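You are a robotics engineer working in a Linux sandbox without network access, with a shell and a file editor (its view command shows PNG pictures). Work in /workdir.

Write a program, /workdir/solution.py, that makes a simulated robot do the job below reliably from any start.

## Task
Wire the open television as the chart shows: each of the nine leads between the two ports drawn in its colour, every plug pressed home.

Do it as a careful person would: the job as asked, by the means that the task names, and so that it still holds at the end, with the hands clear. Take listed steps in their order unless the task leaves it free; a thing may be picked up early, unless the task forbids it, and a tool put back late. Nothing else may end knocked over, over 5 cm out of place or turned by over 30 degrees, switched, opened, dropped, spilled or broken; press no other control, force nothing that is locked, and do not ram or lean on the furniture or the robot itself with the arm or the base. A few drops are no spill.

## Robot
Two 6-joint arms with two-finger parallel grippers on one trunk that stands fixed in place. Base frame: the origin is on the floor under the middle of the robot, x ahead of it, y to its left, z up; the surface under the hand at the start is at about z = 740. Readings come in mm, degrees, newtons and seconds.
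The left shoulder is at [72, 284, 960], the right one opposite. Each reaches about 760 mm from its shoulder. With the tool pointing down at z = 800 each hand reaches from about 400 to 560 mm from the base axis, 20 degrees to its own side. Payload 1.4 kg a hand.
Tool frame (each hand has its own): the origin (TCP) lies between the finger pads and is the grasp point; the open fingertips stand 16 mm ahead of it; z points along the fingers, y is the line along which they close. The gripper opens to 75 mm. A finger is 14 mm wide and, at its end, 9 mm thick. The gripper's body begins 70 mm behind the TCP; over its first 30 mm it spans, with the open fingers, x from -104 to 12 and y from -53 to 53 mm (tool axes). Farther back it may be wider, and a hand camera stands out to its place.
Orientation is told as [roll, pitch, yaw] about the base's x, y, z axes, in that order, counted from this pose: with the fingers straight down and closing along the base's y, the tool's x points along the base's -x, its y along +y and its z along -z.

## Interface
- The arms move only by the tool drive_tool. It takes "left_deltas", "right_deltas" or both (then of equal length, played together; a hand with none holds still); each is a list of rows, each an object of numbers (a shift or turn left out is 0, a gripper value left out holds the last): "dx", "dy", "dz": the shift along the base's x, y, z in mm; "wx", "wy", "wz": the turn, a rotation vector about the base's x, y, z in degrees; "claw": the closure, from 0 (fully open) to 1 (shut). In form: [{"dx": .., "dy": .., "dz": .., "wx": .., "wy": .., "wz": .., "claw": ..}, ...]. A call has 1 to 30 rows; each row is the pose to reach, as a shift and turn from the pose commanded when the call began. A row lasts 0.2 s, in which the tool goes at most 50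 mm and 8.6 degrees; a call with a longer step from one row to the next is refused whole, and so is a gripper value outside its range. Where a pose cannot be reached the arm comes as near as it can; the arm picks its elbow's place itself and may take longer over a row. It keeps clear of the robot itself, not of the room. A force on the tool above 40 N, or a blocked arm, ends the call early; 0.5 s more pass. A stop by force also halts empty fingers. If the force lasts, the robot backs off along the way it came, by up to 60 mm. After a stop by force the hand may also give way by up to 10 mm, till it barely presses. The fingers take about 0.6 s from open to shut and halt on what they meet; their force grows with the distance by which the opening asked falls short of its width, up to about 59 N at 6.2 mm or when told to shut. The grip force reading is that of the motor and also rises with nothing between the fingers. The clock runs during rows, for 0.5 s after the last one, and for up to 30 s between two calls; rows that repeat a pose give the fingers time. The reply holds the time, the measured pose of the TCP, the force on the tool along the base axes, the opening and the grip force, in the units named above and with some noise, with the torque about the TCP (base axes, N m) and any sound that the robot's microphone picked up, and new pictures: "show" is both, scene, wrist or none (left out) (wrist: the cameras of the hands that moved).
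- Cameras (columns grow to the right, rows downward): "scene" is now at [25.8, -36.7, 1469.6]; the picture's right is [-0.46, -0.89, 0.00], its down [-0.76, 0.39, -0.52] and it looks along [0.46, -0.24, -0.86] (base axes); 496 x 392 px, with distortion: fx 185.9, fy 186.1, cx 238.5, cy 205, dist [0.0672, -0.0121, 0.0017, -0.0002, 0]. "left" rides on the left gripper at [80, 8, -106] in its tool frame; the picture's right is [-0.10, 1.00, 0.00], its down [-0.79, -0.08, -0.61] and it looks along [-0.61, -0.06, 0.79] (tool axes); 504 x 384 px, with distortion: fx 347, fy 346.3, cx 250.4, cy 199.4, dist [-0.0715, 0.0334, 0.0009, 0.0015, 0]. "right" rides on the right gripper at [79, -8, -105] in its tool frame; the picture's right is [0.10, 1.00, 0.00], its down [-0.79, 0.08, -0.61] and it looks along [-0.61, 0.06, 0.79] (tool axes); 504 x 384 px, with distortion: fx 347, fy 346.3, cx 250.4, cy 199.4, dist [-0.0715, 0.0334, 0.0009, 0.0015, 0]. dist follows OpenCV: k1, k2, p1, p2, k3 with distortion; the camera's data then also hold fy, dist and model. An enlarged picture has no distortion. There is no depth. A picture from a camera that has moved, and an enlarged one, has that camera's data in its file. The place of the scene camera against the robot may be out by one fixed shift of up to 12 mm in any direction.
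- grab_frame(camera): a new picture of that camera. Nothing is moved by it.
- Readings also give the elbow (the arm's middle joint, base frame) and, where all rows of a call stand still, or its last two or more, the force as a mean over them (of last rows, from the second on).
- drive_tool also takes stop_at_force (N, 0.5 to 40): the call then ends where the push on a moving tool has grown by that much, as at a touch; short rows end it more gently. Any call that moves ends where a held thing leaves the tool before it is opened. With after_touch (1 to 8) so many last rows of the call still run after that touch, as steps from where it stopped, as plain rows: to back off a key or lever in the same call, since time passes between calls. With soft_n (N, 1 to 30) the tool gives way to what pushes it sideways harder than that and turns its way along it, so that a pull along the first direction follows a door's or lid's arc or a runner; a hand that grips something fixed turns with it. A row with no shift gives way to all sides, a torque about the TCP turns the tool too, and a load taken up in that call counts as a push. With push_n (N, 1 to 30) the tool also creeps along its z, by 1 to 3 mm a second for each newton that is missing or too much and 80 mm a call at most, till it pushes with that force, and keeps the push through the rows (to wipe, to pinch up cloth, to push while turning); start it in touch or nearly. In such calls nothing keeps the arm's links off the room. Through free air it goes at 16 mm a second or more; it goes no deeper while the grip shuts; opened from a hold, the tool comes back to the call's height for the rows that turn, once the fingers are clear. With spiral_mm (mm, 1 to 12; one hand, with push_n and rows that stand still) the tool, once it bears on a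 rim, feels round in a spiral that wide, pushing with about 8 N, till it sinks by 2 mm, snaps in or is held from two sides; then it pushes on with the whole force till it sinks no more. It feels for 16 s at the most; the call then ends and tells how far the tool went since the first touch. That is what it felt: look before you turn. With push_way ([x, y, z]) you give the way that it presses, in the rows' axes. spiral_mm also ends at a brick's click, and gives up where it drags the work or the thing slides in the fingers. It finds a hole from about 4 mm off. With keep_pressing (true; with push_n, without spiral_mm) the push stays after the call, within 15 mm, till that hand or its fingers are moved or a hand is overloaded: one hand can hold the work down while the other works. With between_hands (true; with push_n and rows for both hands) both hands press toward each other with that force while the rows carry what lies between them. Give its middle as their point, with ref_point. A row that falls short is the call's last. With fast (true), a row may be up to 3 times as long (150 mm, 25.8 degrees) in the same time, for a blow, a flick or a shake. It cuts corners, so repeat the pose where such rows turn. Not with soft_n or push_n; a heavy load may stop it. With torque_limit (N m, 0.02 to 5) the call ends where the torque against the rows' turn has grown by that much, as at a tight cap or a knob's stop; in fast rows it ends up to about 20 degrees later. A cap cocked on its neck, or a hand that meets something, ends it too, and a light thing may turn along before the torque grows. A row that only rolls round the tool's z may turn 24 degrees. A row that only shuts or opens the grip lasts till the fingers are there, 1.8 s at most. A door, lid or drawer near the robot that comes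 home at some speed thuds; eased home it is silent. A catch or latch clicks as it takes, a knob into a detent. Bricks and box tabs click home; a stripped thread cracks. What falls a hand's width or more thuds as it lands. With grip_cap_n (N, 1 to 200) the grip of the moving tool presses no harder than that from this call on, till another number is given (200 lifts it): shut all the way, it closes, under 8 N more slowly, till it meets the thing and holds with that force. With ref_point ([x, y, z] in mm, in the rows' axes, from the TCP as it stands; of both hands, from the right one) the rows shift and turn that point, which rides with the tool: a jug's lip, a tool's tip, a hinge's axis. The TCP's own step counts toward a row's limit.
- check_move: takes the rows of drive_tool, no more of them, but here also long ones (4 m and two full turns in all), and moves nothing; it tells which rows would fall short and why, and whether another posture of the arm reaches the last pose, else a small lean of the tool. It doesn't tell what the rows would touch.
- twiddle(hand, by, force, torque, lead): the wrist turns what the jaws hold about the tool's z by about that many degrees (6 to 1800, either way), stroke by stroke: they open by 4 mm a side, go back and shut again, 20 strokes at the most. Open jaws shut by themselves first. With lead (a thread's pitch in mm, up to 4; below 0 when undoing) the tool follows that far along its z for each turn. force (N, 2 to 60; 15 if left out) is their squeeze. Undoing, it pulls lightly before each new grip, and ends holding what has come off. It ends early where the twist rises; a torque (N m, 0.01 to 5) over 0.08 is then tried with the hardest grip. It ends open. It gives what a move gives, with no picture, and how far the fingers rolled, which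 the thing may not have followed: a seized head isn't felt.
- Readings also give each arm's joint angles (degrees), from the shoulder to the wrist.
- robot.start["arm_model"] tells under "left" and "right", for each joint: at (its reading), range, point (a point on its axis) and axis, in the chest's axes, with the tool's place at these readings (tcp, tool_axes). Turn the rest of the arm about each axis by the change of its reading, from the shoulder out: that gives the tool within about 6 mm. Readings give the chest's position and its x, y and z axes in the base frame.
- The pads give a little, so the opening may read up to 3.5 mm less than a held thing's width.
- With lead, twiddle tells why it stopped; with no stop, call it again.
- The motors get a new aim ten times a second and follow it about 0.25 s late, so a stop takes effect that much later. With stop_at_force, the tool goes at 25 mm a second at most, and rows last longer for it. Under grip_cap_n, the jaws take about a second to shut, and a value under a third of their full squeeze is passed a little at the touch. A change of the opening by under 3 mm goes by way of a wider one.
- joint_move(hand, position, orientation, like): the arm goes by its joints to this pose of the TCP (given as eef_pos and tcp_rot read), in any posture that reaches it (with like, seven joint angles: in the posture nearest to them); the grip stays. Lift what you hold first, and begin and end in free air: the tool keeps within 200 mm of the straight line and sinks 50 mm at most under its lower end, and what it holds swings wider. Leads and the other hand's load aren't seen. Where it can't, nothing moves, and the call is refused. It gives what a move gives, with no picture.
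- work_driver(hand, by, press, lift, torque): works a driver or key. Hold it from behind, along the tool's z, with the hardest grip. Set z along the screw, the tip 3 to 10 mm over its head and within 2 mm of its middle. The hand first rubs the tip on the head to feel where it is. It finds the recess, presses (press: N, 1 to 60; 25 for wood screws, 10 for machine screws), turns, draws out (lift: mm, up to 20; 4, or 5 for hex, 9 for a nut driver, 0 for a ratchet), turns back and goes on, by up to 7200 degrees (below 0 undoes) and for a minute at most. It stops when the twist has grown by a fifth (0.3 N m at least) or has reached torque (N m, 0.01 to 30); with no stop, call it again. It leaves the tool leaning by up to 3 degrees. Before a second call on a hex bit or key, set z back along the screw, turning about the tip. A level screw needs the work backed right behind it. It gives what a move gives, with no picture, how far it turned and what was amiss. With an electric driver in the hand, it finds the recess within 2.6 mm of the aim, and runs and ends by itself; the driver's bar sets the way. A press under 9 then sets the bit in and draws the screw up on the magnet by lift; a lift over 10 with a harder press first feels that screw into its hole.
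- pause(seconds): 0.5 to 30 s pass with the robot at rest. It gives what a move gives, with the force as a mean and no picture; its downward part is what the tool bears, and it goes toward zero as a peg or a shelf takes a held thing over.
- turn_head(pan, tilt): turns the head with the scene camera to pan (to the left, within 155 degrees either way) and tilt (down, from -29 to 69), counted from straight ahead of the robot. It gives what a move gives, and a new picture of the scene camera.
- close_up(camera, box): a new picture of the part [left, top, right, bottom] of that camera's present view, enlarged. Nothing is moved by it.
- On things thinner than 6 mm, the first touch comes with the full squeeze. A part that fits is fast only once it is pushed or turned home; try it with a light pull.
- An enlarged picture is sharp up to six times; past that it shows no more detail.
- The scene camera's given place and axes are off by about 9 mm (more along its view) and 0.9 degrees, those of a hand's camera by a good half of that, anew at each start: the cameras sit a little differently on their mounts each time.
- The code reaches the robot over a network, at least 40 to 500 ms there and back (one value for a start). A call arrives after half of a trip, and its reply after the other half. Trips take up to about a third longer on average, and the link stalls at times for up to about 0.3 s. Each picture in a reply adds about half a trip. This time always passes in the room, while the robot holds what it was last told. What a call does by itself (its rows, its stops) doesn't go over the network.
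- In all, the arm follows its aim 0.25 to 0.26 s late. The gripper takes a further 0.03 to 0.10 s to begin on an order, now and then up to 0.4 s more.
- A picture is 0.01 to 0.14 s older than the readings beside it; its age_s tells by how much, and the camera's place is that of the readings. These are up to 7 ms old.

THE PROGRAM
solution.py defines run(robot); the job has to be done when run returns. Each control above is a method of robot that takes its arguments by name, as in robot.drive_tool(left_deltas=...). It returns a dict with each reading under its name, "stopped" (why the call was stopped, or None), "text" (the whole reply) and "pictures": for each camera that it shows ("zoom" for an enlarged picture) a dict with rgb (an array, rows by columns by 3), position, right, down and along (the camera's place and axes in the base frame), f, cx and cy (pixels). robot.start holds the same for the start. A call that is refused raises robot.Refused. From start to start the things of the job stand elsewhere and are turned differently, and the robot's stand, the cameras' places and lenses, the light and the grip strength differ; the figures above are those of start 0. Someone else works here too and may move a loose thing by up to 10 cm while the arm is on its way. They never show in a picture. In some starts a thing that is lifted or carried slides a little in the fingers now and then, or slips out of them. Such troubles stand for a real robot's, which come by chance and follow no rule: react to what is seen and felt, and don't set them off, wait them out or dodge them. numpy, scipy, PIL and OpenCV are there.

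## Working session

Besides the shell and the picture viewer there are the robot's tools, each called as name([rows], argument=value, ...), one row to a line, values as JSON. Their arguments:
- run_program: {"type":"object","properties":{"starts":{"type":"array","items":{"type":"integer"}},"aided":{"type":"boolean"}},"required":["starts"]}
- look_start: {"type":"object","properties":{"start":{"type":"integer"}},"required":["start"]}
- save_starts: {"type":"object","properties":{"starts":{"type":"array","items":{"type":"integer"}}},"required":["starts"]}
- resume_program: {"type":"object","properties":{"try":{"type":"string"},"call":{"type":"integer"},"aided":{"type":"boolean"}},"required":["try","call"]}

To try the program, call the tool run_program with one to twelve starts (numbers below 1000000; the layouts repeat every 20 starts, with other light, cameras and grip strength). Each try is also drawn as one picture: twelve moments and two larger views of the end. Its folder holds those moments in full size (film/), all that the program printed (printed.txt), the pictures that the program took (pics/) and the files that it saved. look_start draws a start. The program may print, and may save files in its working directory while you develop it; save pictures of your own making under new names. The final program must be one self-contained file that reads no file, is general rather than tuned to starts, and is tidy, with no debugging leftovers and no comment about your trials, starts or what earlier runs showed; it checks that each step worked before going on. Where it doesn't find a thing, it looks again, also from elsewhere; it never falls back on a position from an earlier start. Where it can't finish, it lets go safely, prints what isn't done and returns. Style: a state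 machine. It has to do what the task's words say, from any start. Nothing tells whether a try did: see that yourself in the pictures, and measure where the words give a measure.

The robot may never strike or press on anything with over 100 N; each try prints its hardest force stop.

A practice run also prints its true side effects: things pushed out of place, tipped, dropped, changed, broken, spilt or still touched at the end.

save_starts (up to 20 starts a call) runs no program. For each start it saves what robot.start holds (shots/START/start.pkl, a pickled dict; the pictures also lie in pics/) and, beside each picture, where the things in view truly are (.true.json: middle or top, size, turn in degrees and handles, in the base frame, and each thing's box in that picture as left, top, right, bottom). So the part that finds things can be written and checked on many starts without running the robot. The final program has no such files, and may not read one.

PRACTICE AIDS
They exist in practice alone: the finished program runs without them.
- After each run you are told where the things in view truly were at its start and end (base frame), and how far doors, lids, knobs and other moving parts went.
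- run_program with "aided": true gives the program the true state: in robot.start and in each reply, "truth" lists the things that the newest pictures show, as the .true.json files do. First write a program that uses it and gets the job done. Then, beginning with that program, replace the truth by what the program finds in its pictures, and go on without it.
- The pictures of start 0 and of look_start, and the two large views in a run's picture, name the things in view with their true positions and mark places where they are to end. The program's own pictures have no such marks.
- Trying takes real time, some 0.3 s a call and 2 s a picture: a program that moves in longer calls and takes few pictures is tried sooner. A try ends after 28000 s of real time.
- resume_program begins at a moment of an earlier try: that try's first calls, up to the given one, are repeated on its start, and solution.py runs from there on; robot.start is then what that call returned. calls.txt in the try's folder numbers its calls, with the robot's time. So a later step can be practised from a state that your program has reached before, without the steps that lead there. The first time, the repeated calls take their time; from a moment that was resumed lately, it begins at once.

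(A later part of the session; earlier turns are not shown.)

run_program(starts=[501,506,508,510,515,516])

```text
start 501: the program ran to its end; ended at 12 s after 6 calls; force stops 0; side effects: none; picture: runs/066_start501/film.png
truly, at the start (base frame, mm): yellow lead middle [417.0, 184.0, 746.0]; yellow plug middle [337.0, 105.0, 748.0], turned -45.0 degrees; yellow plug middle [497.0, 264.0, 748.0], turned -45.0 degrees; blue lead middle [442.0, 159.0, 746.0]; blue plug middle [361.0, 80.0, 748.0], turned -45.0 degrees; blue plug middle [522.0, 239.0, 748.0], turned -45.0 degrees; brown lead middle [466.0, 135.0, 746.0]; brown plug middle [386.0, 55.0, 748.0], turned -45.0 degrees; brown plug middle [547.0, 214.0, 748.0], turned -45.0 degrees; green lead middle [491.0, 110.0, 746.0]; green plug middle [411.0, 30.0, 748.0], turned -45.0 degrees; green plug middle [571.0, 189.0, 748.0], turned -45.0 degrees; white lead middle [516.0, 85.0, 746.0]; white plug middle [435.0, 5.0, 748.0], turned -45.0 degrees; white plug middle [596.0, 164.0, 748.0], turned -45.0 degrees; pink lead middle [540.0, 60.0, 746.0]
truly, at the end (base frame, mm): yellow lead middle [417.0, 184.0, 746.0]; yellow plug middle [337.0, 105.0, 748.0], turned -45.0 degrees; yellow plug middle [497.0, 264.0, 748.0], turned -45.0 degrees; blue lead middle [442.0, 159.0, 746.0]; blue plug middle [361.0, 80.0, 748.0], turned -45.0 degrees; blue plug middle [522.0, 239.0, 748.0], turned -45.0 degrees; brown lead middle [466.0, 135.0, 746.0]; brown plug middle [386.0, 55.0, 748.0], turned -45.0 degrees; brown plug middle [547.0, 214.0, 748.0], turned -45.0 degrees; green lead middle [491.0, 110.0, 746.0]; green plug middle [411.0, 30.0, 748.0], turned -45.0 degrees; green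 plug middle [571.0, 189.0, 748.0], turned -45.0 degrees; white lead middle [516.0, 85.0, 746.0]; white plug middle [435.0, 5.0, 748.0], turned -45.0 degrees; white plug middle [596.0, 164.0, 748.0], turned -45.0 degrees; pink lead middle [540.0, 60.0, 746.0]
Stopping: the hand can't get at the ports of these leads: brown, red, yellow.
Not done: the pink lead has 0 of its 2 plugs in.
Not done: the brown lead has 0 of its 2 plugs in.
Not done: the white lead has 0 of its 2 plugs in.
Not done: the blue lead has 0 of its 2 plugs in.
Not done: the red lead has 0 of its 2 plugs in.
Not done: the purple lead has 0 of its 2 plugs in.
Not done: the yellow lead has 0 of its 2 plugs in.
Not done: the orange lead has 0 of its 2 plugs in.
Not done: the green lead has 0 of its 2 plugs in.

start 506: the program ran to its end; ended at 14 s after 6 calls; force stops 0; side effects: none; picture: runs/066_start506/film.png
truly, at the start (base frame, mm): yellow lead middle [356.0, 264.0, 746.0]; yellow plug middle [276.0, 184.0, 748.0], turned -45.0 degrees; yellow plug middle [436.0, 344.0, 748.0], turned -45.0 degrees; blue lead middle [380.0, 239.0, 746.0]; blue plug middle [301.0, 159.0, 748.0], turned -45.0 degrees; blue plug middle [460.0, 319.0, 748.0], turned -45.0 degrees; brown lead middle [405.0, 214.0, 746.0]; brown plug middle [325.0, 134.0, 748.0], turned -45.0 degrees; brown plug middle [485.0, 294.0, 748.0], turned -45.0 degrees; green lead middle [430.0, 190.0, 746.0]; green plug middle [350.0, 110.0, 748.0], turned -45.0 degrees; green plug middle [510.0, 269.0, 748.0], turned -45.0 degrees; white lead middle [455.0, 165.0, 746.0]; white plug middle [375.0, 85.0, 748.0], turned -45.0 degrees; white plug middle [535.0, 245.0, 748.0], turned -45.0 degrees; pink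 lead middle [479.0, 140.0, 746.0]
truly, at the end (base frame, mm): yellow lead middle [356.0, 264.0, 746.0]; yellow plug middle [276.0, 184.0, 748.0], turned -45.0 degrees; yellow plug middle [436.0, 344.0, 748.0], turned -45.0 degrees; blue lead middle [380.0, 239.0, 746.0]; blue plug middle [301.0, 159.0, 748.0], turned -45.0 degrees; blue plug middle [460.0, 319.0, 748.0], turned -45.0 degrees; brown lead middle [405.0, 214.0, 746.0]; brown plug middle [325.0, 134.0, 748.0], turned -45.0 degrees; brown plug middle [485.0, 294.0, 748.0], turned -45.0 degrees; green lead middle [430.0, 190.0, 746.0]; green plug middle [350.0, 110.0, 748.0], turned -45.0 degrees; green plug middle [510.0, 269.0, 748.0], turned -45.0 degrees; white lead middle [455.0, 165.0, 746.0]; white plug middle [375.0, 85.0, 748.0], turned -45.0 degrees; white plug middle [535.0, 245.0, 748.0], turned -45.0 degrees; pink lead middle [479.0, 140.0, 746.0]
Stopping: the hand can't get at the ports of these leads: red, yellow, green.
Not done: the pink lead has 0 of its 2 plugs in.
Not done: the brown lead has 0 of its 2 plugs in.
Not done: the white lead has 0 of its 2 plugs in.
Not done: the blue lead has 0 of its 2 plugs in.
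Not done: the red lead has 0 of its 2 plugs in.
Not done: the purple lead has 0 of its 2 plugs in.
Not done: the yellow lead has 0 of its 2 plugs in.
Not done: the orange lead has 0 of its 2 plugs in.
Not done: the green lead has 0 of its 2 plugs in.

start 508: the program ran to its end; ended at 13 s after 6 calls; force stops 0; side effects: none; picture: runs/066_start508/film.png
truly, at the start (base frame, mm): yellow lead middle [453.0, 223.0, 746.0]; yellow plug middle [376.0, 140.0, 748.0], turned -43.0 degrees; yellow plug middle [531.0, 305.0, 748.0], turned -43.0 degrees; blue lead middle [479.0, 199.0, 746.0]; blue plug middle [401.0, 116.0, 748.0], turned -43.0 degrees; blue plug middle [556.0, 281.0, 748.0], turned -43.0 degrees; brown lead middle [504.0, 175.0, 746.0]; brown plug middle [427.0, 92.0, 748.0], turned -43.0 degrees; brown plug middle [582.0, 257.0, 748.0], turned -43.0 degrees; green lead middle [530.0, 151.0, 746.0]; green plug middle [453.0, 68.0, 748.0], turned -43.0 degrees; green plug middle [607.0, 233.0, 748.0], turned -43.0 degrees; white lead middle [555.0, 127.0, 746.0]; white plug middle [478.0, 44.0, 748.0], turned -43.0 degrees; white plug middle [633.0, 209.0, 748.0], turned -43.0 degrees; pink lead middle [581.0, 103.0, 746.0]
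truly, at the end (base frame, mm): yellow lead middle [453.0, 223.0, 746.0]; yellow plug middle [376.0, 140.0, 748.0], turned -43.0 degrees; yellow plug middle [531.0, 305.0, 748.0], turned -43.0 degrees; blue lead middle [479.0, 199.0, 746.0]; blue plug middle [401.0, 116.0, 748.0], turned -43.0 degrees; blue plug middle [556.0, 281.0, 748.0], turned -43.0 degrees; brown lead middle [504.0, 175.0, 746.0]; brown plug middle [427.0, 92.0, 748.0], turned -43.0 degrees; brown plug middle [582.0, 257.0, 748.0], turned -43.0 degrees; green lead middle [530.0, 151.0, 746.0]; green plug middle [453.0, 68.0, 748.0], turned -43.0 degrees; green plug middle [607.0, 233.0, 748.0], turned -43.0 degrees; white lead middle [555.0, 127.0, 746.0]; white plug middle [478.0, 44.0, 748.0], turned -43.0 degrees; white plug middle [633.0, 209.0, 748.0], turned -43.0 degrees; pink lead middle [581.0, 103.0, 746.0]
Stopping: the hand can't get at the ports of these leads: red.
Not done: the pink lead has 0 of its 2 plugs in.
Not done: the brown lead has 0 of its 2 plugs in.
Not done: the white lead has 0 of its 2 plugs in.
Not done: the blue lead has 0 of its 2 plugs in.
Not done: the red lead has 0 of its 2 plugs in.
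Not done: the purple lead has 0 of its 2 plugs in.
Not done: the yellow lead has 0 of its 2 plugs in.
Not done: the orange lead has 0 of its 2 plugs in.
Not done: the green lead has 0 of its 2 plugs in.

start 510: the program ran to its end; ended at 13 s after 6 calls; force stops 0; side effects: none; picture: runs/066_start510/film.png
truly, at the start (base frame, mm): yellow lead middle [462.0, 158.0, 746.0]; yellow plug middle [382.0, 78.0, 748.0], turned -45.0 degrees; yellow plug middle [542.0, 238.0, 748.0], turned -45.0 degrees; blue lead middle [486.0, 133.0, 746.0]; blue plug middle [407.0, 53.0, 748.0], turned -45.0 degrees; blue plug middle [566.0, 213.0, 748.0], turned -45.0 degrees; brown lead middle [511.0, 108.0, 746.0]; brown plug middle [431.0, 28.0, 748.0], turned -45.0 degrees; brown plug middle [591.0, 188.0, 748.0], turned -45.0 degrees; green lead middle [536.0, 83.0, 746.0]; green plug middle [456.0, 4.0, 748.0], turned -45.0 degrees; green plug middle [616.0, 163.0, 748.0], turned -45.0 degrees; white lead middle [561.0, 59.0, 746.0]; white plug middle [481.0, -21.0, 748.0], turned -45.0 degrees; white plug middle [641.0, 139.0, 748.0], turned -45.0 degrees; pink lead middle [585.0, 34.0, 746.0]
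truly, at the end (base frame, mm): yellow lead middle [462.0, 158.0, 746.0]; yellow plug middle [382.0, 78.0, 748.0], turned -45.0 degrees; yellow plug middle [542.0, 238.0, 748.0], turned -45.0 degrees; blue lead middle [486.0, 133.0, 746.0]; blue plug middle [407.0, 53.0, 748.0], turned -45.0 degrees; blue plug middle [566.0, 213.0, 748.0], turned -45.0 degrees; brown lead middle [511.0, 108.0, 746.0]; brown plug middle [431.0, 28.0, 748.0], turned -45.0 degrees; brown plug middle [591.0, 188.0, 748.0], turned -45.0 degrees; green lead middle [536.0, 83.0, 746.0]; green plug middle [456.0, 4.0, 748.0], turned -45.0 degrees; green plug middle [616.0, 163.0, 748.0], turned -45.0 degrees; white lead middle [561.0, 59.0, 746.0]; white plug middle [481.0, -21.0, 748.0], turned -45.0 degrees; white plug middle [641.0, 139.0, 748.0], turned -45.0 degrees; pink lead middle [585.0, 34.0, 746.0]
Stopping: the hand can't get at the ports of these leads: brown, red, yellow.
Not done: the pink lead has 0 of its 2 plugs in.
Not done: the brown lead has 0 of its 2 plugs in.
Not done: the white lead has 0 of its 2 plugs in.
Not done: the blue lead has 0 of its 2 plugs in.
Not done: the red lead has 0 of its 2 plugs in.
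Not done: the purple lead has 0 of its 2 plugs in.
Not done: the yellow lead has 0 of its 2 plugs in.
Not done: the orange lead has 0 of its 2 plugs in.
Not done: the green lead has 0 of its 2 plugs in.

start 515: the program ran to its end; ended at 11 s after 6 calls; force stops 0; side effects: none; picture: runs/066_start515/film.png
truly, at the start (base frame, mm): yellow lead middle [456.0, 228.0, 746.0]; yellow plug middle [385.0, 141.0, 748.0], turned -39.0 degrees; yellow plug middle [527.0, 316.0, 748.0], turned -39.0 degrees; blue lead middle [483.0, 207.0, 746.0]; blue plug middle [412.0, 119.0, 748.0], turned -39.0 degrees; blue plug middle [554.0, 294.0, 748.0], turned -39.0 degrees; brown lead middle [510.0, 185.0, 746.0]; brown plug middle [439.0, 97.0, 748.0], turned -39.0 degrees; brown plug middle [581.0, 272.0, 748.0], turned -39.0 degrees; green lead middle [538.0, 163.0, 746.0]; green plug middle [467.0, 75.0, 748.0], turned -39.0 degrees; green plug middle [609.0, 251.0, 748.0], turned -39.0 degrees; white lead middle [565.0, 141.0, 746.0]; white plug middle [494.0, 53.0, 748.0], turned -39.0 degrees; white plug middle [636.0, 229.0, 748.0], turned -39.0 degrees; pink lead middle [592.0, 119.0, 746.0]
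truly, at the end (base frame, mm): yellow lead middle [456.0, 228.0, 746.0]; yellow plug middle [385.0, 141.0, 748.0], turned -39.0 degrees; yellow plug middle [527.0, 316.0, 748.0], turned -39.0 degrees; blue lead middle [483.0, 207.0, 746.0]; blue plug middle [412.0, 119.0, 748.0], turned -39.0 degrees; blue plug middle [554.0, 294.0, 748.0], turned -39.0 degrees; brown lead middle [510.0, 185.0, 746.0]; brown plug middle [439.0, 97.0, 748.0], turned -39.0 degrees; brown plug middle [581.0, 272.0, 748.0], turned -39.0 degrees; green lead middle [538.0, 163.0, 746.0]; green plug middle [467.0, 75.0, 748.0], turned -39.0 degrees; green plug middle [609.0, 251.0, 748.0], turned -39.0 degrees; white lead middle [565.0, 141.0, 746.0]; white plug middle [494.0, 53.0, 748.0], turned -39.0 degrees; white plug middle [636.0, 229.0, 748.0], turned -39.0 degrees; pink lead middle [592.0, 119.0, 746.0]
Stopping: the hand can't get at the ports of these leads: red.
Not done: the pink lead has 0 of its 2 plugs in.
Not done: the brown lead has 0 of its 2 plugs in.
Not done: the white lead has 0 of its 2 plugs in.
Not done: the blue lead has 0 of its 2 plugs in.
Not done: the red lead has 0 of its 2 plugs in.
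Not done: the purple lead has 0 of its 2 plugs in.
Not done: the yellow lead has 0 of its 2 plugs in.
Not done: the orange lead has 0 of its 2 plugs in.
Not done: the green lead has 0 of its 2 plugs in.

start 516: the program ran to its end; ended at 11 s after 6 calls; force stops 0; side effects: none; picture: runs/066_start516/film.png
truly, at the start (base frame, mm): yellow lead middle [448.0, 197.0, 746.0]; yellow plug middle [364.0, 121.0, 748.0], turned -48.0 degrees; yellow plug middle [532.0, 272.0, 748.0], turned -48.0 degrees; blue lead middle [471.0, 171.0, 746.0]; blue plug middle [387.0, 95.0, 748.0], turned -48.0 degrees; blue plug middle [555.0, 246.0, 748.0], turned -48.0 degrees; brown lead middle [495.0, 145.0, 746.0]; brown plug middle [410.0, 69.0, 748.0], turned -48.0 degrees; brown plug middle [579.0, 220.0, 748.0], turned -48.0 degrees; green lead middle [518.0, 119.0, 746.0]; green plug middle [434.0, 43.0, 748.0], turned -48.0 degrees; green plug middle [602.0, 194.0, 748.0], turned -48.0 degrees; white lead middle [541.0, 92.0, 746.0]; white plug middle [457.0, 17.0, 748.0], turned -48.0 degrees; white plug middle [625.0, 168.0, 748.0], turned -48.0 degrees; pink lead middle [564.0, 66.0, 746.0]
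truly, at the end (base frame, mm): yellow lead middle [448.0, 197.0, 746.0]; yellow plug middle [364.0, 121.0, 748.0], turned -48.0 degrees; yellow plug middle [532.0, 272.0, 748.0], turned -48.0 degrees; blue lead middle [471.0, 171.0, 746.0]; blue plug middle [387.0, 95.0, 748.0], turned -48.0 degrees; blue plug middle [555.0, 246.0, 748.0], turned -48.0 degrees; brown lead middle [495.0, 145.0, 746.0]; brown plug middle [410.0, 69.0, 748.0], turned -48.0 degrees; brown plug middle [579.0, 220.0, 748.0], turned -48.0 degrees; green lead middle [518.0, 119.0, 746.0]; green plug middle [434.0, 43.0, 748.0], turned -48.0 degrees; green plug middle [602.0, 194.0, 748.0], turned -48.0 degrees; white lead middle [541.0, 92.0, 746.0]; white plug middle [457.0, 17.0, 748.0], turned -48.0 degrees; white plug middle [625.0, 168.0, 748.0], turned -48.0 degrees; pink lead middle [564.0, 66.0, 746.0]
Stopping: the hand can't get at the ports of these leads: red, yellow, green.
Not done: the pink lead has 0 of its 2 plugs in.
Not done: the brown lead has 0 of its 2 plugs in.
Not done: the white lead has 0 of its 2 plugs in.
Not done: the blue lead has 0 of its 2 plugs in.
Not done: the red lead has 0 of its 2 plugs in.
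Not done: the purple lead has 0 of its 2 plugs in.
Not done: the yellow lead has 0 of its 2 plugs in.
Not done: the orange lead has 0 of its 2 plugs in.
Not done: the green lead has 0 of its 2 plugs in.
```

run_program(starts=[500,502,503,504,505,507,509,511,512,513,514,517])

```text
start 500: the program ran to its end; ended at 3507 s after 1583 calls; force stops 1, the hardest at 68 N; side effects: none; picture: runs/067_start500/film.png
truly, at the start (base frame, mm): yellow lead middle [388.0, -165.0, 746.0]; yellow plug middle [275.0, -165.0, 748.0], turned -90.0 degrees; yellow plug middle [501.0, -165.0, 748.0], turned -90.0 degrees; blue lead middle [388.0, -200.0, 746.0]; blue plug middle [275.0, -200.0, 748.0], turned -90.0 degrees; blue plug middle [501.0, -200.0, 748.0], turned -90.0 degrees; brown lead middle [388.0, -235.0, 746.0]; brown plug middle [275.0, -235.0, 748.0], turned -90.0 degrees; brown plug middle [501.0, -235.0, 748.0], turned -90.0 degrees; green lead middle [388.0, -270.0, 746.0]; green plug middle [275.0, -270.0, 748.0], turned -90.0 degrees; green plug middle [501.0, -270.0, 748.0], turned -90.0 degrees; white lead middle [388.0, -305.0, 746.0]; white plug middle [275.0, -305.0, 748.0], turned -90.0 degrees; white plug middle [501.0, -305.0, 748.0], turned -90.0 degrees; pink lead middle [388.0, -340.0, 746.0]
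truly, at the end (base frame, mm): yellow lead middle [297.0, 41.0, 833.0]; yellow plug middle [249.0, 60.0, 793.0], turned -88.0 degrees; yellow plug middle [324.0, 33.0, 793.0], turned -89.0 degrees; blue lead middle [432.0, 91.0, 841.0]; blue plug middle [422.0, 41.0, 793.0], turned -87.0 degrees; blue plug middle [467.0, 112.0, 793.0], turned -88.0 degrees; brown lead middle [279.0, 287.0, 843.0]; brown plug middle [249.0, 266.0, 793.0], turned -87.0 degrees; brown plug middle [319.0, 265.0, 793.0], turned -91.0 degrees; green lead middle [283.0, 7.0, 837.0]; green plug middle [255.0, -20.0, 793.0], turned -89.0 degrees; green plug middle [325.0, -13.0, 792.0], turned -89.0 degrees; white lead middle [368.0, 112.0, 827.0]; white plug middle [375.0, 156.0, 793.0], turned -90.0 degrees; white plug middle [377.0, 81.0, 794.0], turned -88.0 degrees; pink lead middle [439.0, 256.0, 846.0]
Not done: the orange lead has 0 of its 2 plugs in.

start 502: the program ran to its end; ended at 2158 s after 1124 calls; force stops 0; side effects: none; picture: runs/067_start502/film.png
truly, at the start (base frame, mm): yellow lead middle [391.0, -218.0, 746.0]; yellow plug middle [278.0, -211.0, 748.0], turned -94.0 degrees; yellow plug middle [504.0, -226.0, 748.0], turned -94.0 degrees; blue lead middle [389.0, -253.0, 746.0]; blue plug middle [276.0, -246.0, 748.0], turned -94.0 degrees; blue plug middle [501.0, -261.0, 748.0], turned -94.0 degrees; brown lead middle [386.0, -288.0, 746.0]; brown plug middle [274.0, -280.0, 748.0], turned -94.0 degrees; brown plug middle [499.0, -296.0, 748.0], turned -94.0 degrees; green lead middle [384.0, -323.0, 746.0]; green plug middle [271.0, -315.0, 748.0], turned -94.0 degrees; green plug middle [497.0, -331.0, 748.0], turned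 -94.0 degrees; white lead middle [382.0, -358.0, 746.0]; white plug middle [269.0, -350.0, 748.0], turned -94.0 degrees; white plug middle [494.0, -366.0, 748.0], turned -94.0 degrees; pink lead middle [379.0, -393.0, 746.0]
truly, at the end (base frame, mm): yellow lead middle [332.0, 49.0, 847.0]; yellow plug middle [292.0, 55.0, 793.0], turned -84.0 degrees; yellow plug middle [369.0, 34.0, 792.0], turned -85.0 degrees; blue lead middle [470.0, 102.0, 834.0]; blue plug middle [466.0, 48.0, 793.0], turned -83.0 degrees; blue plug middle [507.0, 122.0, 793.0], turned -85.0 degrees; brown lead middle [313.0, 274.0, 845.0]; brown plug middle [278.0, 260.0, 793.0], turned -83.0 degrees; brown plug middle [349.0, 265.0, 793.0], turned -86.0 degrees; green lead middle [332.0, -3.0, 844.0]; green plug middle [304.0, -25.0, 792.0], turned -84.0 degrees; green plug middle [373.0, -12.0, 792.0], turned -85.0 degrees; white lead middle [411.0, 122.0, 838.0]; white plug middle [412.0, 160.0, 793.0], turned -86.0 degrees; white plug middle [419.0, 84.0, 793.0], turned -85.0 degrees; pink lead middle [478.0, 247.0, 800.0]
All leads are wired.

start 503: the program ran to its end; ended at 2073 s after 1088 calls; force stops 0; side effects: none; picture: runs/067_start503/film.png
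truly, at the start (base frame, mm): yellow lead middle [382.0, -165.0, 746.0]; yellow plug middle [269.0, -174.0, 748.0], turned -86.0 degrees; yellow plug middle [494.0, -157.0, 748.0], turned -86.0 degrees; blue lead middle [384.0, -200.0, 746.0]; blue plug middle [272.0, -209.0, 748.0], turned -86.0 degrees; blue plug middle [497.0, -192.0, 748.0], turned -86.0 degrees; brown lead middle [387.0, -235.0, 746.0]; brown plug middle [274.0, -244.0, 748.0], turned -86.0 degrees; brown plug middle [500.0, -227.0, 748.0], turned -86.0 degrees; green lead middle [390.0, -270.0, 746.0]; green plug middle [277.0, -279.0, 748.0], turned -86.0 degrees; green plug middle [502.0, -261.0, 748.0], turned -86.0 degrees; white lead middle [392.0, -305.0, 746.0]; white plug middle [280.0, -313.0, 748.0], turned -86.0 degrees; white plug middle [505.0, -296.0, 748.0], turned -86.0 degrees; pink lead middle [395.0, -340.0, 746.0]
truly, at the end (base frame, mm): yellow lead middle [295.0, 96.0, 849.0]; yellow plug middle [259.0, 114.0, 793.0], turned -91.0 degrees; yellow plug middle [333.0, 85.0, 792.0], turned -91.0 degrees; blue lead middle [445.0, 138.0, 845.0]; blue plug middle [431.0, 90.0, 793.0], turned -90.0 degrees; blue plug middle [479.0, 159.0, 793.0], turned -91.0 degrees; brown lead middle [301.0, 326.0, 849.0]; brown plug middle [266.0, 320.0, 793.0], turned -89.0 degrees; brown plug middle [336.0, 317.0, 793.0], turned -92.0 degrees; green lead middle [301.0, 41.0, 849.0]; green plug middle [262.0, 34.0, 792.0], turned -91.0 degrees; green plug middle [332.0, 39.0, 792.0], turned -91.0 degrees; white lead middle [377.0, 165.0, 833.0]; white plug middle [389.0, 206.0, 793.0], turned -92.0 degrees; white plug middle [388.0, 130.0, 793.0], turned -92.0 degrees; pink lead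 middle [454.0, 307.0, 840.0]
All leads are wired.

start 504: the program ran to its end; ended at 2115 s after 1131 calls; force stops 0; side effects: none; picture: runs/067_start504/film.png
truly, at the start (base frame, mm): yellow lead middle [350.0, -215.0, 746.0]; yellow plug middle [237.0, -212.0, 748.0], turned -92.0 degrees; yellow plug middle [463.0, -218.0, 748.0], turned -92.0 degrees; blue lead middle [349.0, -250.0, 746.0]; blue plug middle [236.0, -247.0, 748.0], turned -92.0 degrees; blue plug middle [462.0, -253.0, 748.0], turned -92.0 degrees; brown lead middle [348.0, -285.0, 746.0]; brown plug middle [235.0, -282.0, 748.0], turned -92.0 degrees; brown plug middle [461.0, -288.0, 748.0], turned -92.0 degrees; green lead middle [347.0, -320.0, 746.0]; green plug middle [234.0, -317.0, 748.0], turned -92.0 degrees; green plug middle [460.0, -323.0, 748.0], turned -92.0 degrees; white lead middle [346.0, -355.0, 746.0]; white plug middle [233.0, -352.0, 748.0], turned -92.0 degrees; white plug middle [459.0, -358.0, 748.0], turned -92.0 degrees; pink lead middle [345.0, -390.0, 746.0]
truly, at the end (base frame, mm): yellow lead middle [266.0, 21.0, 848.0]; yellow plug middle [227.0, 36.0, 793.0], turned -89.0 degrees; yellow plug middle [302.0, 9.0, 793.0], turned -90.0 degrees; blue lead middle [408.0, 71.0, 831.0]; blue plug middle [400.0, 16.0, 793.0], turned -88.0 degrees; blue plug middle [446.0, 87.0, 793.0], turned -90.0 degrees; brown lead middle [265.0, 254.0, 845.0]; brown plug middle [228.0, 242.0, 793.0], turned -87.0 degrees; brown plug middle [299.0, 241.0, 793.0], turned -90.0 degrees; green lead middle [270.0, -32.0, 849.0]; green plug middle [233.0, -44.0, 794.0], turned -90.0 degrees; green plug middle [303.0, -37.0, 793.0], turned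 -89.0 degrees; white lead middle [342.0, 89.0, 830.0]; white plug middle [354.0, 132.0, 793.0], turned -91.0 degrees; white plug middle [355.0, 56.0, 793.0], turned -89.0 degrees; pink lead middle [423.0, 244.0, 826.0]
All leads are wired.

start 505: the program ran to its end; ended at 2272 s after 1079 calls; force stops 0; side effects: none; picture: runs/067_start505/film.png
truly, at the start (base frame, mm): yellow lead middle [407.0, -176.0, 746.0]; yellow plug middle [294.0, -169.0, 748.0], turned -93.0 degrees; yellow plug middle [520.0, -182.0, 748.0], turned -93.0 degrees; blue lead middle [405.0, -211.0, 746.0]; blue plug middle [292.0, -204.0, 748.0], turned -93.0 degrees; blue plug middle [518.0, -217.0, 748.0], turned -93.0 degrees; brown lead middle [403.0, -245.0, 746.0]; brown plug middle [290.0, -239.0, 748.0], turned -93.0 degrees; brown plug middle [516.0, -252.0, 748.0], turned -93.0 degrees; green lead middle [401.0, -280.0, 746.0]; green plug middle [288.0, -274.0, 748.0], turned -93.0 degrees; green plug middle [514.0, -287.0, 748.0], turned -93.0 degrees; white lead middle [399.0, -315.0, 746.0]; white plug middle [286.0, -309.0, 748.0], turned -93.0 degrees; white plug middle [512.0, -322.0, 748.0], turned -93.0 degrees; pink lead middle [397.0, -350.0, 746.0]
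truly, at the end (base frame, mm): yellow lead middle [313.0, 71.0, 850.0]; yellow plug middle [277.0, 85.0, 793.0], turned -83.0 degrees; yellow plug middle [355.0, 67.0, 792.0], turned -82.0 degrees; blue lead middle [452.0, 140.0, 833.0]; blue plug middle [451.0, 86.0, 793.0], turned -81.0 degrees; blue plug middle [488.0, 162.0, 793.0], turned -83.0 degrees; brown lead middle [277.0, 316.0, 838.0]; brown plug middle [254.0, 290.0, 793.0], turned -80.0 degrees; brown plug middle [324.0, 297.0, 793.0], turned -84.0 degrees; green lead middle [321.0, 22.0, 848.0]; green plug middle [292.0, 6.0, 793.0], turned -83.0 degrees; green plug middle [361.0, 22.0, 792.0], turned -82.0 degrees; white lead middle [389.0, 157.0, 835.0]; white plug middle [392.0, 196.0, 793.0], turned -83.0 degrees; white plug middle [402.0, 120.0, 793.0], turned -82.0 degrees; pink lead middle [439.0, 291.0, 834.0]
All leads are wired.

start 507: the program ran to its end; ended at 2316 s after 1093 calls; force stops 0; side effects: none; picture: runs/067_start507/film.png
truly, at the start (base frame, mm): yellow lead middle [346.0, -215.0, 746.0]; yellow plug middle [233.0, -213.0, 748.0], turned -91.0 degrees; yellow plug middle [459.0, -218.0, 748.0], turned -91.0 degrees; blue lead middle [345.0, -250.0, 746.0]; blue plug middle [232.0, -248.0, 748.0], turned -91.0 degrees; blue plug middle [458.0, -253.0, 748.0], turned -91.0 degrees; brown lead middle [344.0, -285.0, 746.0]; brown plug middle [231.0, -283.0, 748.0], turned -91.0 degrees; brown plug middle [457.0, -288.0, 748.0], turned -91.0 degrees; green lead middle [343.0, -320.0, 746.0]; green plug middle [230.0, -318.0, 748.0], turned -91.0 degrees; green plug middle [456.0, -323.0, 748.0], turned -91.0 degrees; white lead middle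 [343.0, -355.0, 746.0]; white plug middle [230.0, -353.0, 748.0], turned -91.0 degrees; white plug middle [456.0, -358.0, 748.0], turned -91.0 degrees; pink lead middle [342.0, -390.0, 746.0]
truly, at the end (base frame, mm): yellow lead middle [271.0, 18.0, 848.0]; yellow plug middle [234.0, 22.0, 793.0], turned -81.0 degrees; yellow plug middle [312.0, 5.0, 793.0], turned -82.0 degrees; blue lead middle [405.0, 80.0, 831.0]; blue plug middle [407.0, 26.0, 793.0], turned -79.0 degrees; blue plug middle [443.0, 103.0, 793.0], turned -81.0 degrees; brown lead middle [227.0, 254.0, 836.0]; brown plug middle [206.0, 225.0, 793.0], turned -79.0 degrees; brown plug middle [275.0, 234.0, 793.0], turned -83.0 degrees; green lead middle [282.0, -38.0, 847.0]; green plug middle [251.0, -57.0, 792.0], turned -81.0 degrees; green plug middle [319.0, -40.0, 792.0], turned -81.0 degrees; white lead middle [340.0, 94.0, 829.0]; white plug middle [346.0, 134.0, 793.0], turned -82.0 degrees; white plug middle [358.0, 59.0, 793.0], turned -81.0 degrees; pink lead middle [391.0, 248.0, 843.0]
All leads are wired.

start 509: the program ran to its end; ended at 2754 s after 1379 calls; force stops 0; side effects: none; picture: runs/067_start509/film.png
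truly, at the start (base frame, mm): yellow lead middle [338.0, -165.0, 746.0]; yellow plug middle [225.0, -165.0, 748.0], turned -90.0 degrees; yellow plug middle [451.0, -165.0, 748.0], turned -90.0 degrees; blue lead middle [338.0, -200.0, 746.0]; blue plug middle [225.0, -200.0, 748.0], turned -90.0 degrees; blue plug middle [451.0, -200.0, 748.0], turned -90.0 degrees; brown lead middle [338.0, -235.0, 746.0]; brown plug middle [225.0, -235.0, 748.0], turned -90.0 degrees; brown plug middle [451.0, -235.0, 748.0], turned -90.0 degrees; green lead middle [338.0, -270.0, 746.0]; green plug middle [225.0, -270.0, 748.0], turned -90.0 degrees; green plug middle [451.0, -270.0, 748.0], turned -90.0 degrees; white lead middle [338.0, -305.0, 746.0]; white plug middle [225.0, -305.0, 748.0], turned -90.0 degrees; white plug middle [451.0, -305.0, 748.0], turned -90.0 degrees; pink lead middle [338.0, -340.0, 746.0]
truly, at the end (base frame, mm): yellow lead middle [244.0, 58.0, 841.0]; yellow plug middle [201.0, 63.0, 793.0], turned -88.0 degrees; yellow plug middle [276.0, 38.0, 793.0], turned -89.0 degrees; blue lead middle [378.0, 101.0, 830.0]; blue plug middle [374.0, 46.0, 793.0], turned -87.0 degrees; blue plug middle [419.0, 117.0, 793.0], turned -88.0 degrees; brown lead middle [264.0, -297.0, 749.0]; brown plug middle [206.0, -253.0, 751.0], turned -21.0 degrees; brown plug middle [368.0, -296.0, 753.0], turned 39.0 degrees; green lead middle [241.0, 0.0, 846.0]; green plug middle [207.0, -17.0, 792.0], turned -90.0 degrees; green plug middle [277.0, -8.0, 792.0], turned -89.0 degrees; white lead middle [322.0, 126.0, 829.0]; white plug middle [326.0, 161.0, 793.0], turned -90.0 degrees; white plug middle [329.0, 85.0, 793.0], turned -89.0 degrees; pink lead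 middle [387.0, 269.0, 841.0]
Not done: the brown lead has 0 of its 2 plugs in.

start 511: the program ran to its end; ended at 2065 s after 1073 calls; force stops 0; side effects: none; picture: runs/067_start511/film.png
truly, at the start (base frame, mm): yellow lead middle [401.0, -225.0, 746.0]; yellow plug middle [289.0, -212.0, 748.0], turned -97.0 degrees; blue lead middle [397.0, -260.0, 746.0]; blue plug middle [285.0, -246.0, 748.0], turned -97.0 degrees; brown lead middle [393.0, -295.0, 746.0]; brown plug middle [280.0, -281.0, 748.0], turned -97.0 degrees; brown plug middle [505.0, -308.0, 748.0], turned -97.0 degrees; green lead middle [388.0, -329.0, 746.0]; green plug middle [276.0, -316.0, 748.0], turned -97.0 degrees; green plug middle [501.0, -343.0, 748.0], turned -97.0 degrees; white lead middle [384.0, -364.0, 746.0]; white plug middle [272.0, -351.0, 748.0], turned -97.0 degrees; white plug middle [496.0, -378.0, 748.0], turned -97.0 degrees; pink lead middle [380.0, -399.0, 746.0]; pink plug middle [268.0, -385.0, 748.0], turned -97.0 degrees; pink plug middle [492.0, -412.0, 748.0], turned -97.0 degrees
truly, at the end (base frame, mm): yellow lead middle [336.0, 23.0, 848.0]; yellow plug middle [299.0, 32.0, 793.0], turned -90.0 degrees; yellow plug middle [374.0, 4.0, 792.0], turned -91.0 degrees; blue lead middle [486.0, 55.0, 846.0]; blue plug middle [471.0, 10.0, 793.0], turned -88.0 degrees; blue plug middle [518.0, 80.0, 793.0], turned -89.0 degrees; brown lead middle [333.0, 237.0, 851.0]; brown plug middle [303.0, 237.0, 793.0], turned -89.0 degrees; brown plug middle [373.0, 236.0, 793.0], turned -91.0 degrees; green lead middle [332.0, -26.0, 842.0]; green plug middle [304.0, -49.0, 793.0], turned -90.0 degrees; green plug middle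 [374.0, -42.0, 793.0], turned -90.0 degrees; white lead middle [410.0, 80.0, 830.0]; white plug middle [427.0, 126.0, 793.0], turned -91.0 degrees; white plug middle [427.0, 50.0, 793.0], turned -91.0 degrees; pink lead middle [502.0, 221.0, 805.0]
All leads are wired.

start 512: the program ran to its end; ended at 2192 s after 1164 calls; force stops 0; side effects: none; picture: runs/067_start512/film.png
truly, at the start (base frame, mm): yellow lead middle [393.0, -123.0, 746.0]; yellow plug middle [281.0, -116.0, 748.0], turned -93.0 degrees; blue lead middle [391.0, -158.0, 746.0]; blue plug middle [278.0, -151.0, 748.0], turned -93.0 degrees; blue plug middle [504.0, -165.0, 748.0], turned -93.0 degrees; brown lead middle [389.0, -193.0, 746.0]; brown plug middle [276.0, -186.0, 748.0], turned -93.0 degrees; brown plug middle [502.0, -200.0, 748.0], turned -93.0 degrees; green lead middle [387.0, -228.0, 746.0]; green plug middle [274.0, -221.0, 748.0], turned -93.0 degrees; green plug middle [500.0, -235.0, 748.0], turned -93.0 degrees; white lead middle [385.0, -263.0, 746.0]; white plug middle [272.0, -256.0, 748.0], turned -93.0 degrees; white plug middle [498.0, -270.0, 748.0], turned -93.0 degrees; pink lead middle [383.0, -298.0, 746.0]; pink plug middle [270.0, -291.0, 748.0], turned -93.0 degrees
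truly, at the end (base frame, mm): yellow lead middle [315.0, 101.0, 848.0]; yellow plug middle [275.0, 114.0, 793.0], turned -88.0 degrees; yellow plug middle [350.0, 87.0, 793.0], turned -89.0 degrees; blue lead middle [455.0, 148.0, 834.0]; blue plug middle [448.0, 94.0, 793.0], turned -87.0 degrees; blue plug middle [494.0, 166.0, 793.0], turned -89.0 degrees; brown lead middle [308.0, 343.0, 842.0]; brown plug middle [276.0, 320.0, 793.0], turned -87.0 degrees; brown plug middle [346.0, 319.0, 794.0], turned -91.0 degrees; green lead middle [315.0, 48.0, 847.0]; green plug middle [281.0, 34.0, 793.0], turned -88.0 degrees; green plug middle [351.0, 41.0, 792.0], turned -88.0 degrees; white lead middle [392.0, 171.0, 835.0]; white plug middle [402.0, 210.0, 793.0], turned -90.0 degrees; white plug middle [403.0, 134.0, 793.0], turned -89.0 degrees; pink lead middle [465.0, 308.0, 843.0]
All leads are wired.

start 513: the program ran to its end; ended at 2284 s after 1102 calls; force stops 0; side effects: none; picture: runs/067_start513/film.png
truly, at the start (base frame, mm): yellow lead middle [340.0, -167.0, 746.0]; yellow plug middle [227.0, -167.0, 748.0], turned -90.0 degrees; yellow plug middle [453.0, -168.0, 748.0], turned -90.0 degrees; blue lead middle [340.0, -202.0, 746.0]; blue plug middle [227.0, -202.0, 748.0], turned -90.0 degrees; blue plug middle [453.0, -203.0, 748.0], turned -90.0 degrees; brown lead middle [340.0, -237.0, 746.0]; brown plug middle [227.0, -237.0, 748.0], turned -90.0 degrees; brown plug middle [453.0, -238.0, 748.0], turned -90.0 degrees; green lead middle [340.0, -272.0, 746.0]; green plug middle [227.0, -272.0, 748.0], turned -90.0 degrees; green plug middle [453.0, -273.0, 748.0], turned -90.0 degrees; white lead middle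 [340.0, -307.0, 746.0]; white plug middle [227.0, -307.0, 748.0], turned -90.0 degrees; white plug middle [453.0, -308.0, 748.0], turned -90.0 degrees; pink lead middle [340.0, -342.0, 746.0]
truly, at the end (base frame, mm): yellow lead middle [255.0, 75.0, 848.0]; yellow plug middle [216.0, 94.0, 793.0], turned -97.0 degrees; yellow plug middle [286.0, 56.0, 793.0], turned -98.0 degrees; blue lead middle [403.0, 95.0, 843.0]; blue plug middle [383.0, 49.0, 793.0], turned -96.0 degrees; blue plug middle [440.0, 112.0, 793.0], turned -97.0 degrees; brown lead middle [288.0, 301.0, 848.0]; brown plug middle [248.0, 297.0, 793.0], turned -96.0 degrees; brown plug middle [317.0, 286.0, 793.0], turned -99.0 degrees; green lead middle [245.0, 30.0, 844.0]; green plug middle [209.0, 15.0, 793.0], turned -99.0 degrees; green plug middle [279.0, 10.0, 792.0], turned -98.0 degrees; white lead middle [340.0, 130.0, 832.0]; white plug middle [356.0, 169.0, 793.0], turned -99.0 degrees; white plug middle [345.0, 94.0, 793.0], turned -98.0 degrees; pink lead middle [436.0, 255.0, 848.0]
All leads are wired.

start 514: the program ran to its end; ended at 2034 s after 1109 calls; force stops 0; side effects: none; picture: runs/067_start514/film.png
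truly, at the start (base frame, mm): yellow lead middle [336.0, -171.0, 746.0]; yellow plug middle [223.0, -174.0, 748.0], turned -89.0 degrees; yellow plug middle [449.0, -169.0, 748.0], turned -89.0 degrees; blue lead middle [337.0, -206.0, 746.0]; blue plug middle [224.0, -209.0, 748.0], turned -89.0 degrees; blue plug middle [450.0, -204.0, 748.0], turned -89.0 degrees; brown lead middle [337.0, -241.0, 746.0]; brown plug middle [224.0, -244.0, 748.0], turned -89.0 degrees; brown plug middle [450.0, -239.0, 748.0], turned -89.0 degrees; green lead middle [338.0, -276.0, 746.0]; green plug middle [225.0, -279.0, 748.0], turned -89.0 degrees; green plug middle [451.0, -274.0, 748.0], turned -89.0 degrees; white lead middle [339.0, -311.0, 746.0]; white plug middle [226.0, -314.0, 748.0], turned -89.0 degrees; white plug middle [452.0, -309.0, 748.0], turned -89.0 degrees; pink lead middle [339.0, -346.0, 746.0]
truly, at the end (base frame, mm): yellow lead middle [285.0, 90.0, 849.0]; yellow plug middle [248.0, 104.0, 793.0], turned -89.0 degrees; yellow plug middle [323.0, 79.0, 792.0], turned -88.0 degrees; blue lead middle [431.0, 140.0, 840.0]; blue plug middle [421.0, 89.0, 793.0], turned -86.0 degrees; blue plug middle [465.0, 161.0, 793.0], turned -87.0 degrees; brown lead middle [269.0, 339.0, 831.0]; brown plug middle [244.0, 310.0, 793.0], turned -86.0 degrees; brown plug middle [314.0, 311.0, 793.0], turned -90.0 degrees; green lead middle [292.0, 35.0, 849.0]; green plug middle [256.0, 25.0, 793.0], turned -88.0 degrees; green plug middle [325.0, 33.0, 792.0], turned -88.0 degrees; white lead middle [365.0, 166.0, 831.0]; white plug middle [372.0, 203.0, 793.0], turned -89.0 degrees; white plug middle [375.0, 127.0, 793.0], turned -88.0 degrees; pink lead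 middle [438.0, 291.0, 801.0]
All leads are wired.

start 517: the program ran to its end; ended at 1963 s after 1124 calls; force stops 0; side effects: none; picture: runs/067_start517/film.png
truly, at the start (base frame, mm): yellow lead middle [334.0, -169.0, 746.0]; yellow plug middle [221.0, -174.0, 748.0], turned -87.0 degrees; yellow plug middle [447.0, -164.0, 748.0], turned -87.0 degrees; blue lead middle [336.0, -204.0, 746.0]; blue plug middle [223.0, -209.0, 748.0], turned -87.0 degrees; blue plug middle [449.0, -199.0, 748.0], turned -87.0 degrees; brown lead middle [337.0, -239.0, 746.0]; brown plug middle [224.0, -244.0, 748.0], turned -87.0 degrees; brown plug middle [450.0, -234.0, 748.0], turned -87.0 degrees; green lead middle [339.0, -274.0, 746.0]; green plug middle [226.0, -279.0, 748.0], turned -87.0 degrees; green plug middle [452.0, -269.0, 748.0], turned -87.0 degrees; white lead middle [340.0, -309.0, 746.0]; white plug middle [227.0, -314.0, 748.0], turned -87.0 degrees; white plug middle [453.0, -304.0, 748.0], turned -87.0 degrees; pink lead middle [342.0, -344.0, 746.0]
truly, at the end (base frame, mm): yellow lead middle [289.0, 67.0, 847.0]; yellow plug middle [246.0, 74.0, 793.0], turned -85.0 degrees; yellow plug middle [323.0, 53.0, 793.0], turned -86.0 degrees; blue lead middle [425.0, 121.0, 837.0]; blue plug middle [419.0, 67.0, 793.0], turned -83.0 degrees; blue plug middle [460.0, 141.0, 793.0], turned -85.0 degrees; brown lead middle [263.0, 298.0, 845.0]; brown plug middle [231.0, 279.0, 793.0], turned -83.0 degrees; brown plug middle [302.0, 284.0, 793.0], turned -87.0 degrees; green lead middle [286.0, 17.0, 844.0]; green plug middle [257.0, -6.0, 792.0], turned -86.0 degrees; green plug middle [327.0, 7.0, 792.0], turned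 -85.0 degrees; white lead middle [363.0, 145.0, 832.0]; white plug middle [365.0, 179.0, 793.0], turned -86.0 degrees; white plug middle [372.0, 103.0, 793.0], turned -86.0 degrees; pink lead middle [421.0, 286.0, 844.0]
All leads are wired.
```

```bash
cd /workdir/dev; cmp ../solution.py ../runs/067_start517/solution.py && echo same file; ls ../runs/067_start502/film | tr '\n' ' '; echo; head -3 ../runs/067_start500/calls.txt | cut -c1-200; for s in 500 502 503 504 505 507 509 511 512 513 514 517; do f=../runs/067_start$s/calls.txt; echo "$s stopped=$(grep -ci stop $f) left=$(grep -c 'left the tool' $f) thud=$(grep -c thud $f) pop=$(grep -c pop $f)"; done; grep -i "stop" ../runs/067_start5*/calls.txt | cut -c9-220 | head -20
timeout 40 python - <<'E'
import glob,cv2,numpy as np
ims=[]
for s in (500,502,503,504,505,507,509,511,512,513,514,517):
    fs=sorted(glob.glob(f'/workdir/runs/067_start{s}/pics/*_zoom.png'),key=lambda f:int(f.split('/')[-1].split('_')[0]))
    im=cv2.resize(cv2.imread(fs[-1]),(496,392),interpolation=cv2.INTER_AREA);cv2.putText(im,str(s),(4,20),0,.7,(0,255,255),2);ims.append(im)
cv2.imwrite('final_ends.png',np.vstack([np.hstack(ims[i:i+4]) for i in range(0,12,4)]))
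E
```

```text
same file
00_0s.png 01_102s.png 02_222s.png 03_387s.png 04_703s.png 05_888s.png 06_1028s.png 07_1322s.png 08_1652s.png 09_1849s.png 10_1999s.png 11_2158s.png 
1 4.1 s drive_tool
2 6.9 s drive_tool
3 10.1 s drive_tool
500 stopped=0 left=0 thud=0 pop=0
502 stopped=0 left=0 thud=0 pop=0
503 stopped=0 left=0 thud=0 pop=0
504 stopped=0 left=0 thud=0 pop=0
505 stopped=0 left=0 thud=0 pop=0
507 stopped=0 left=0 thud=0 pop=0
509 stopped=0 left=0 thud=0 pop=0
511 stopped=0 left=0 thud=0 pop=0
512 stopped=0 left=0 thud=0 pop=0
513 stopped=0 left=0 thud=0 pop=0
514 stopped=0 left=0 thud=0 pop=0
517 stopped=0 left=0 thud=0 pop=0
```

View /workdir/dev/final_ends.png

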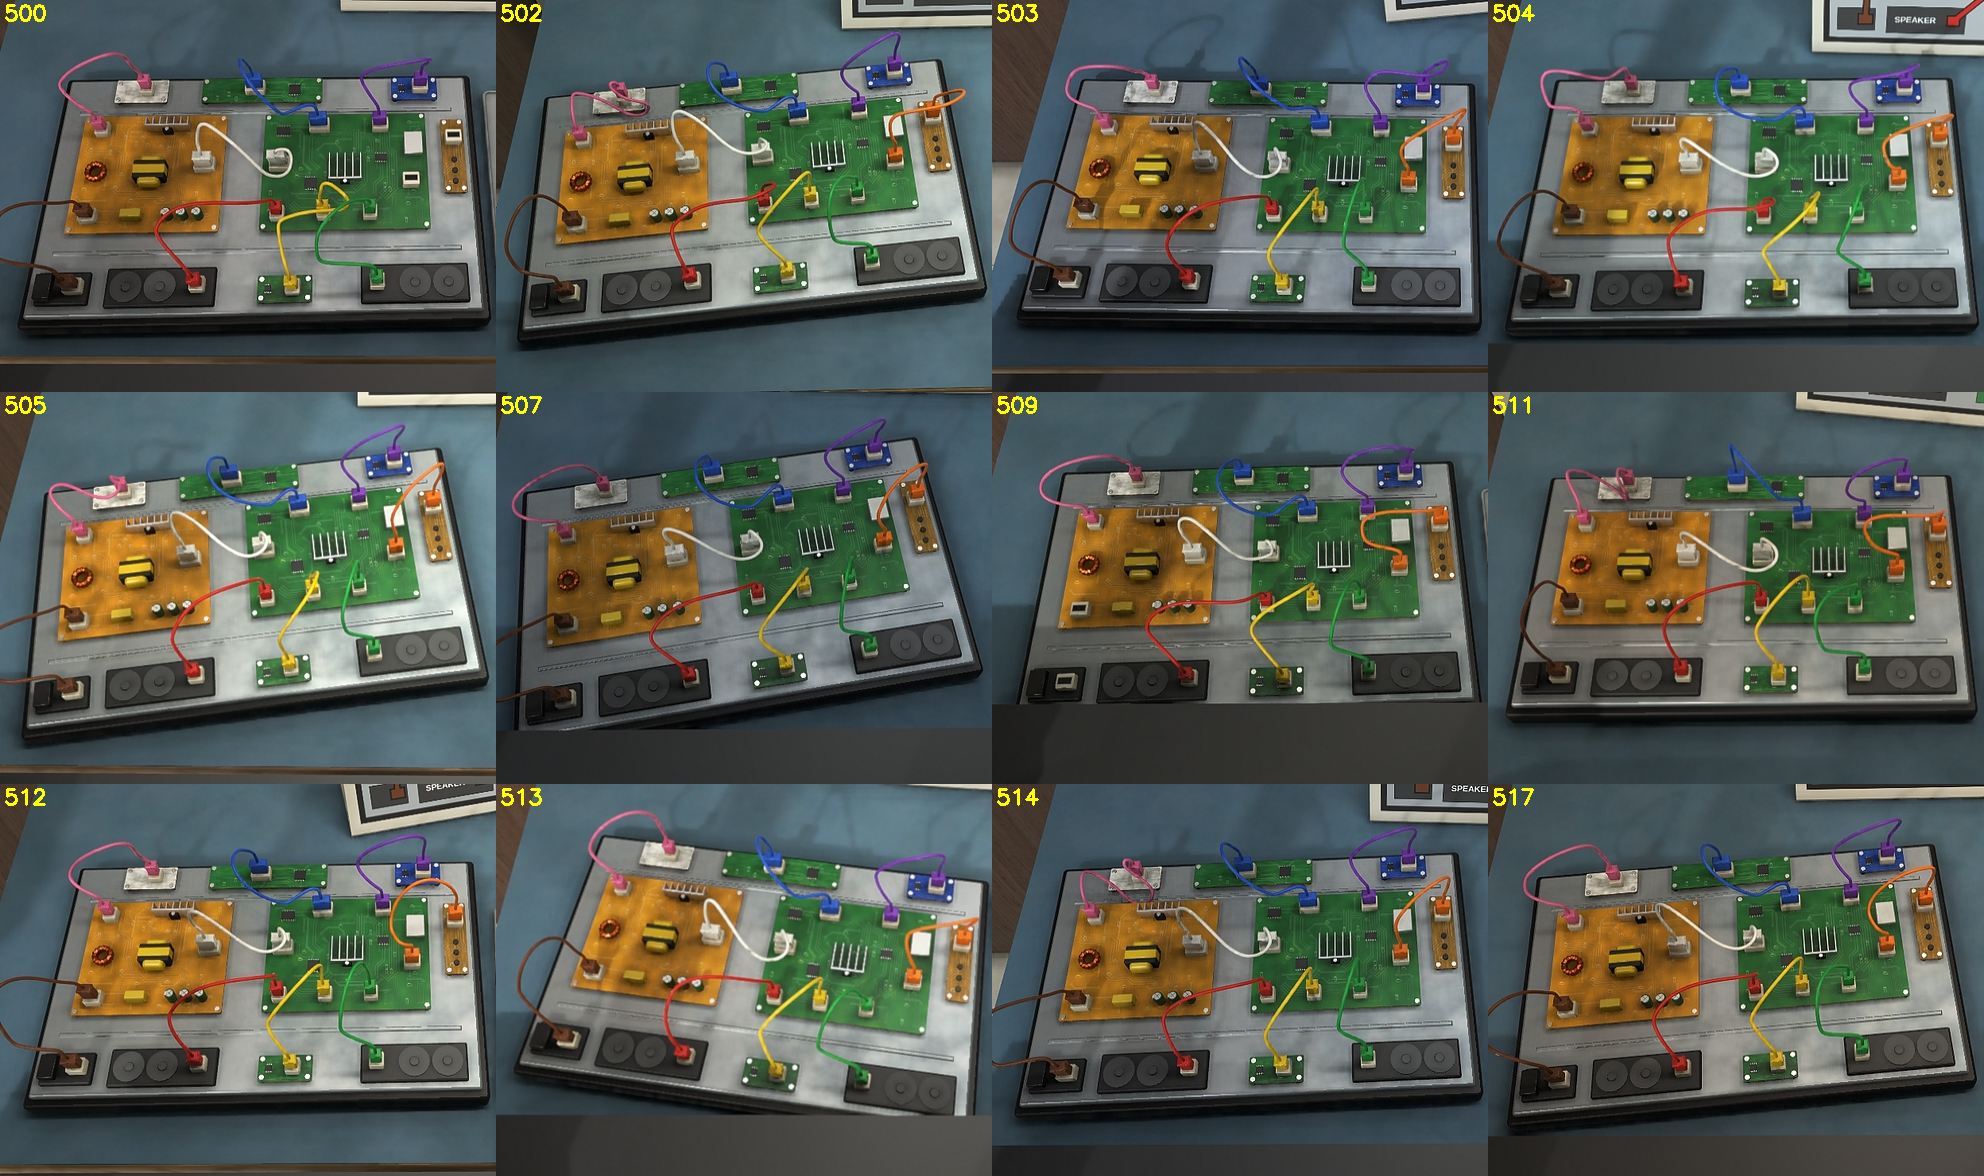

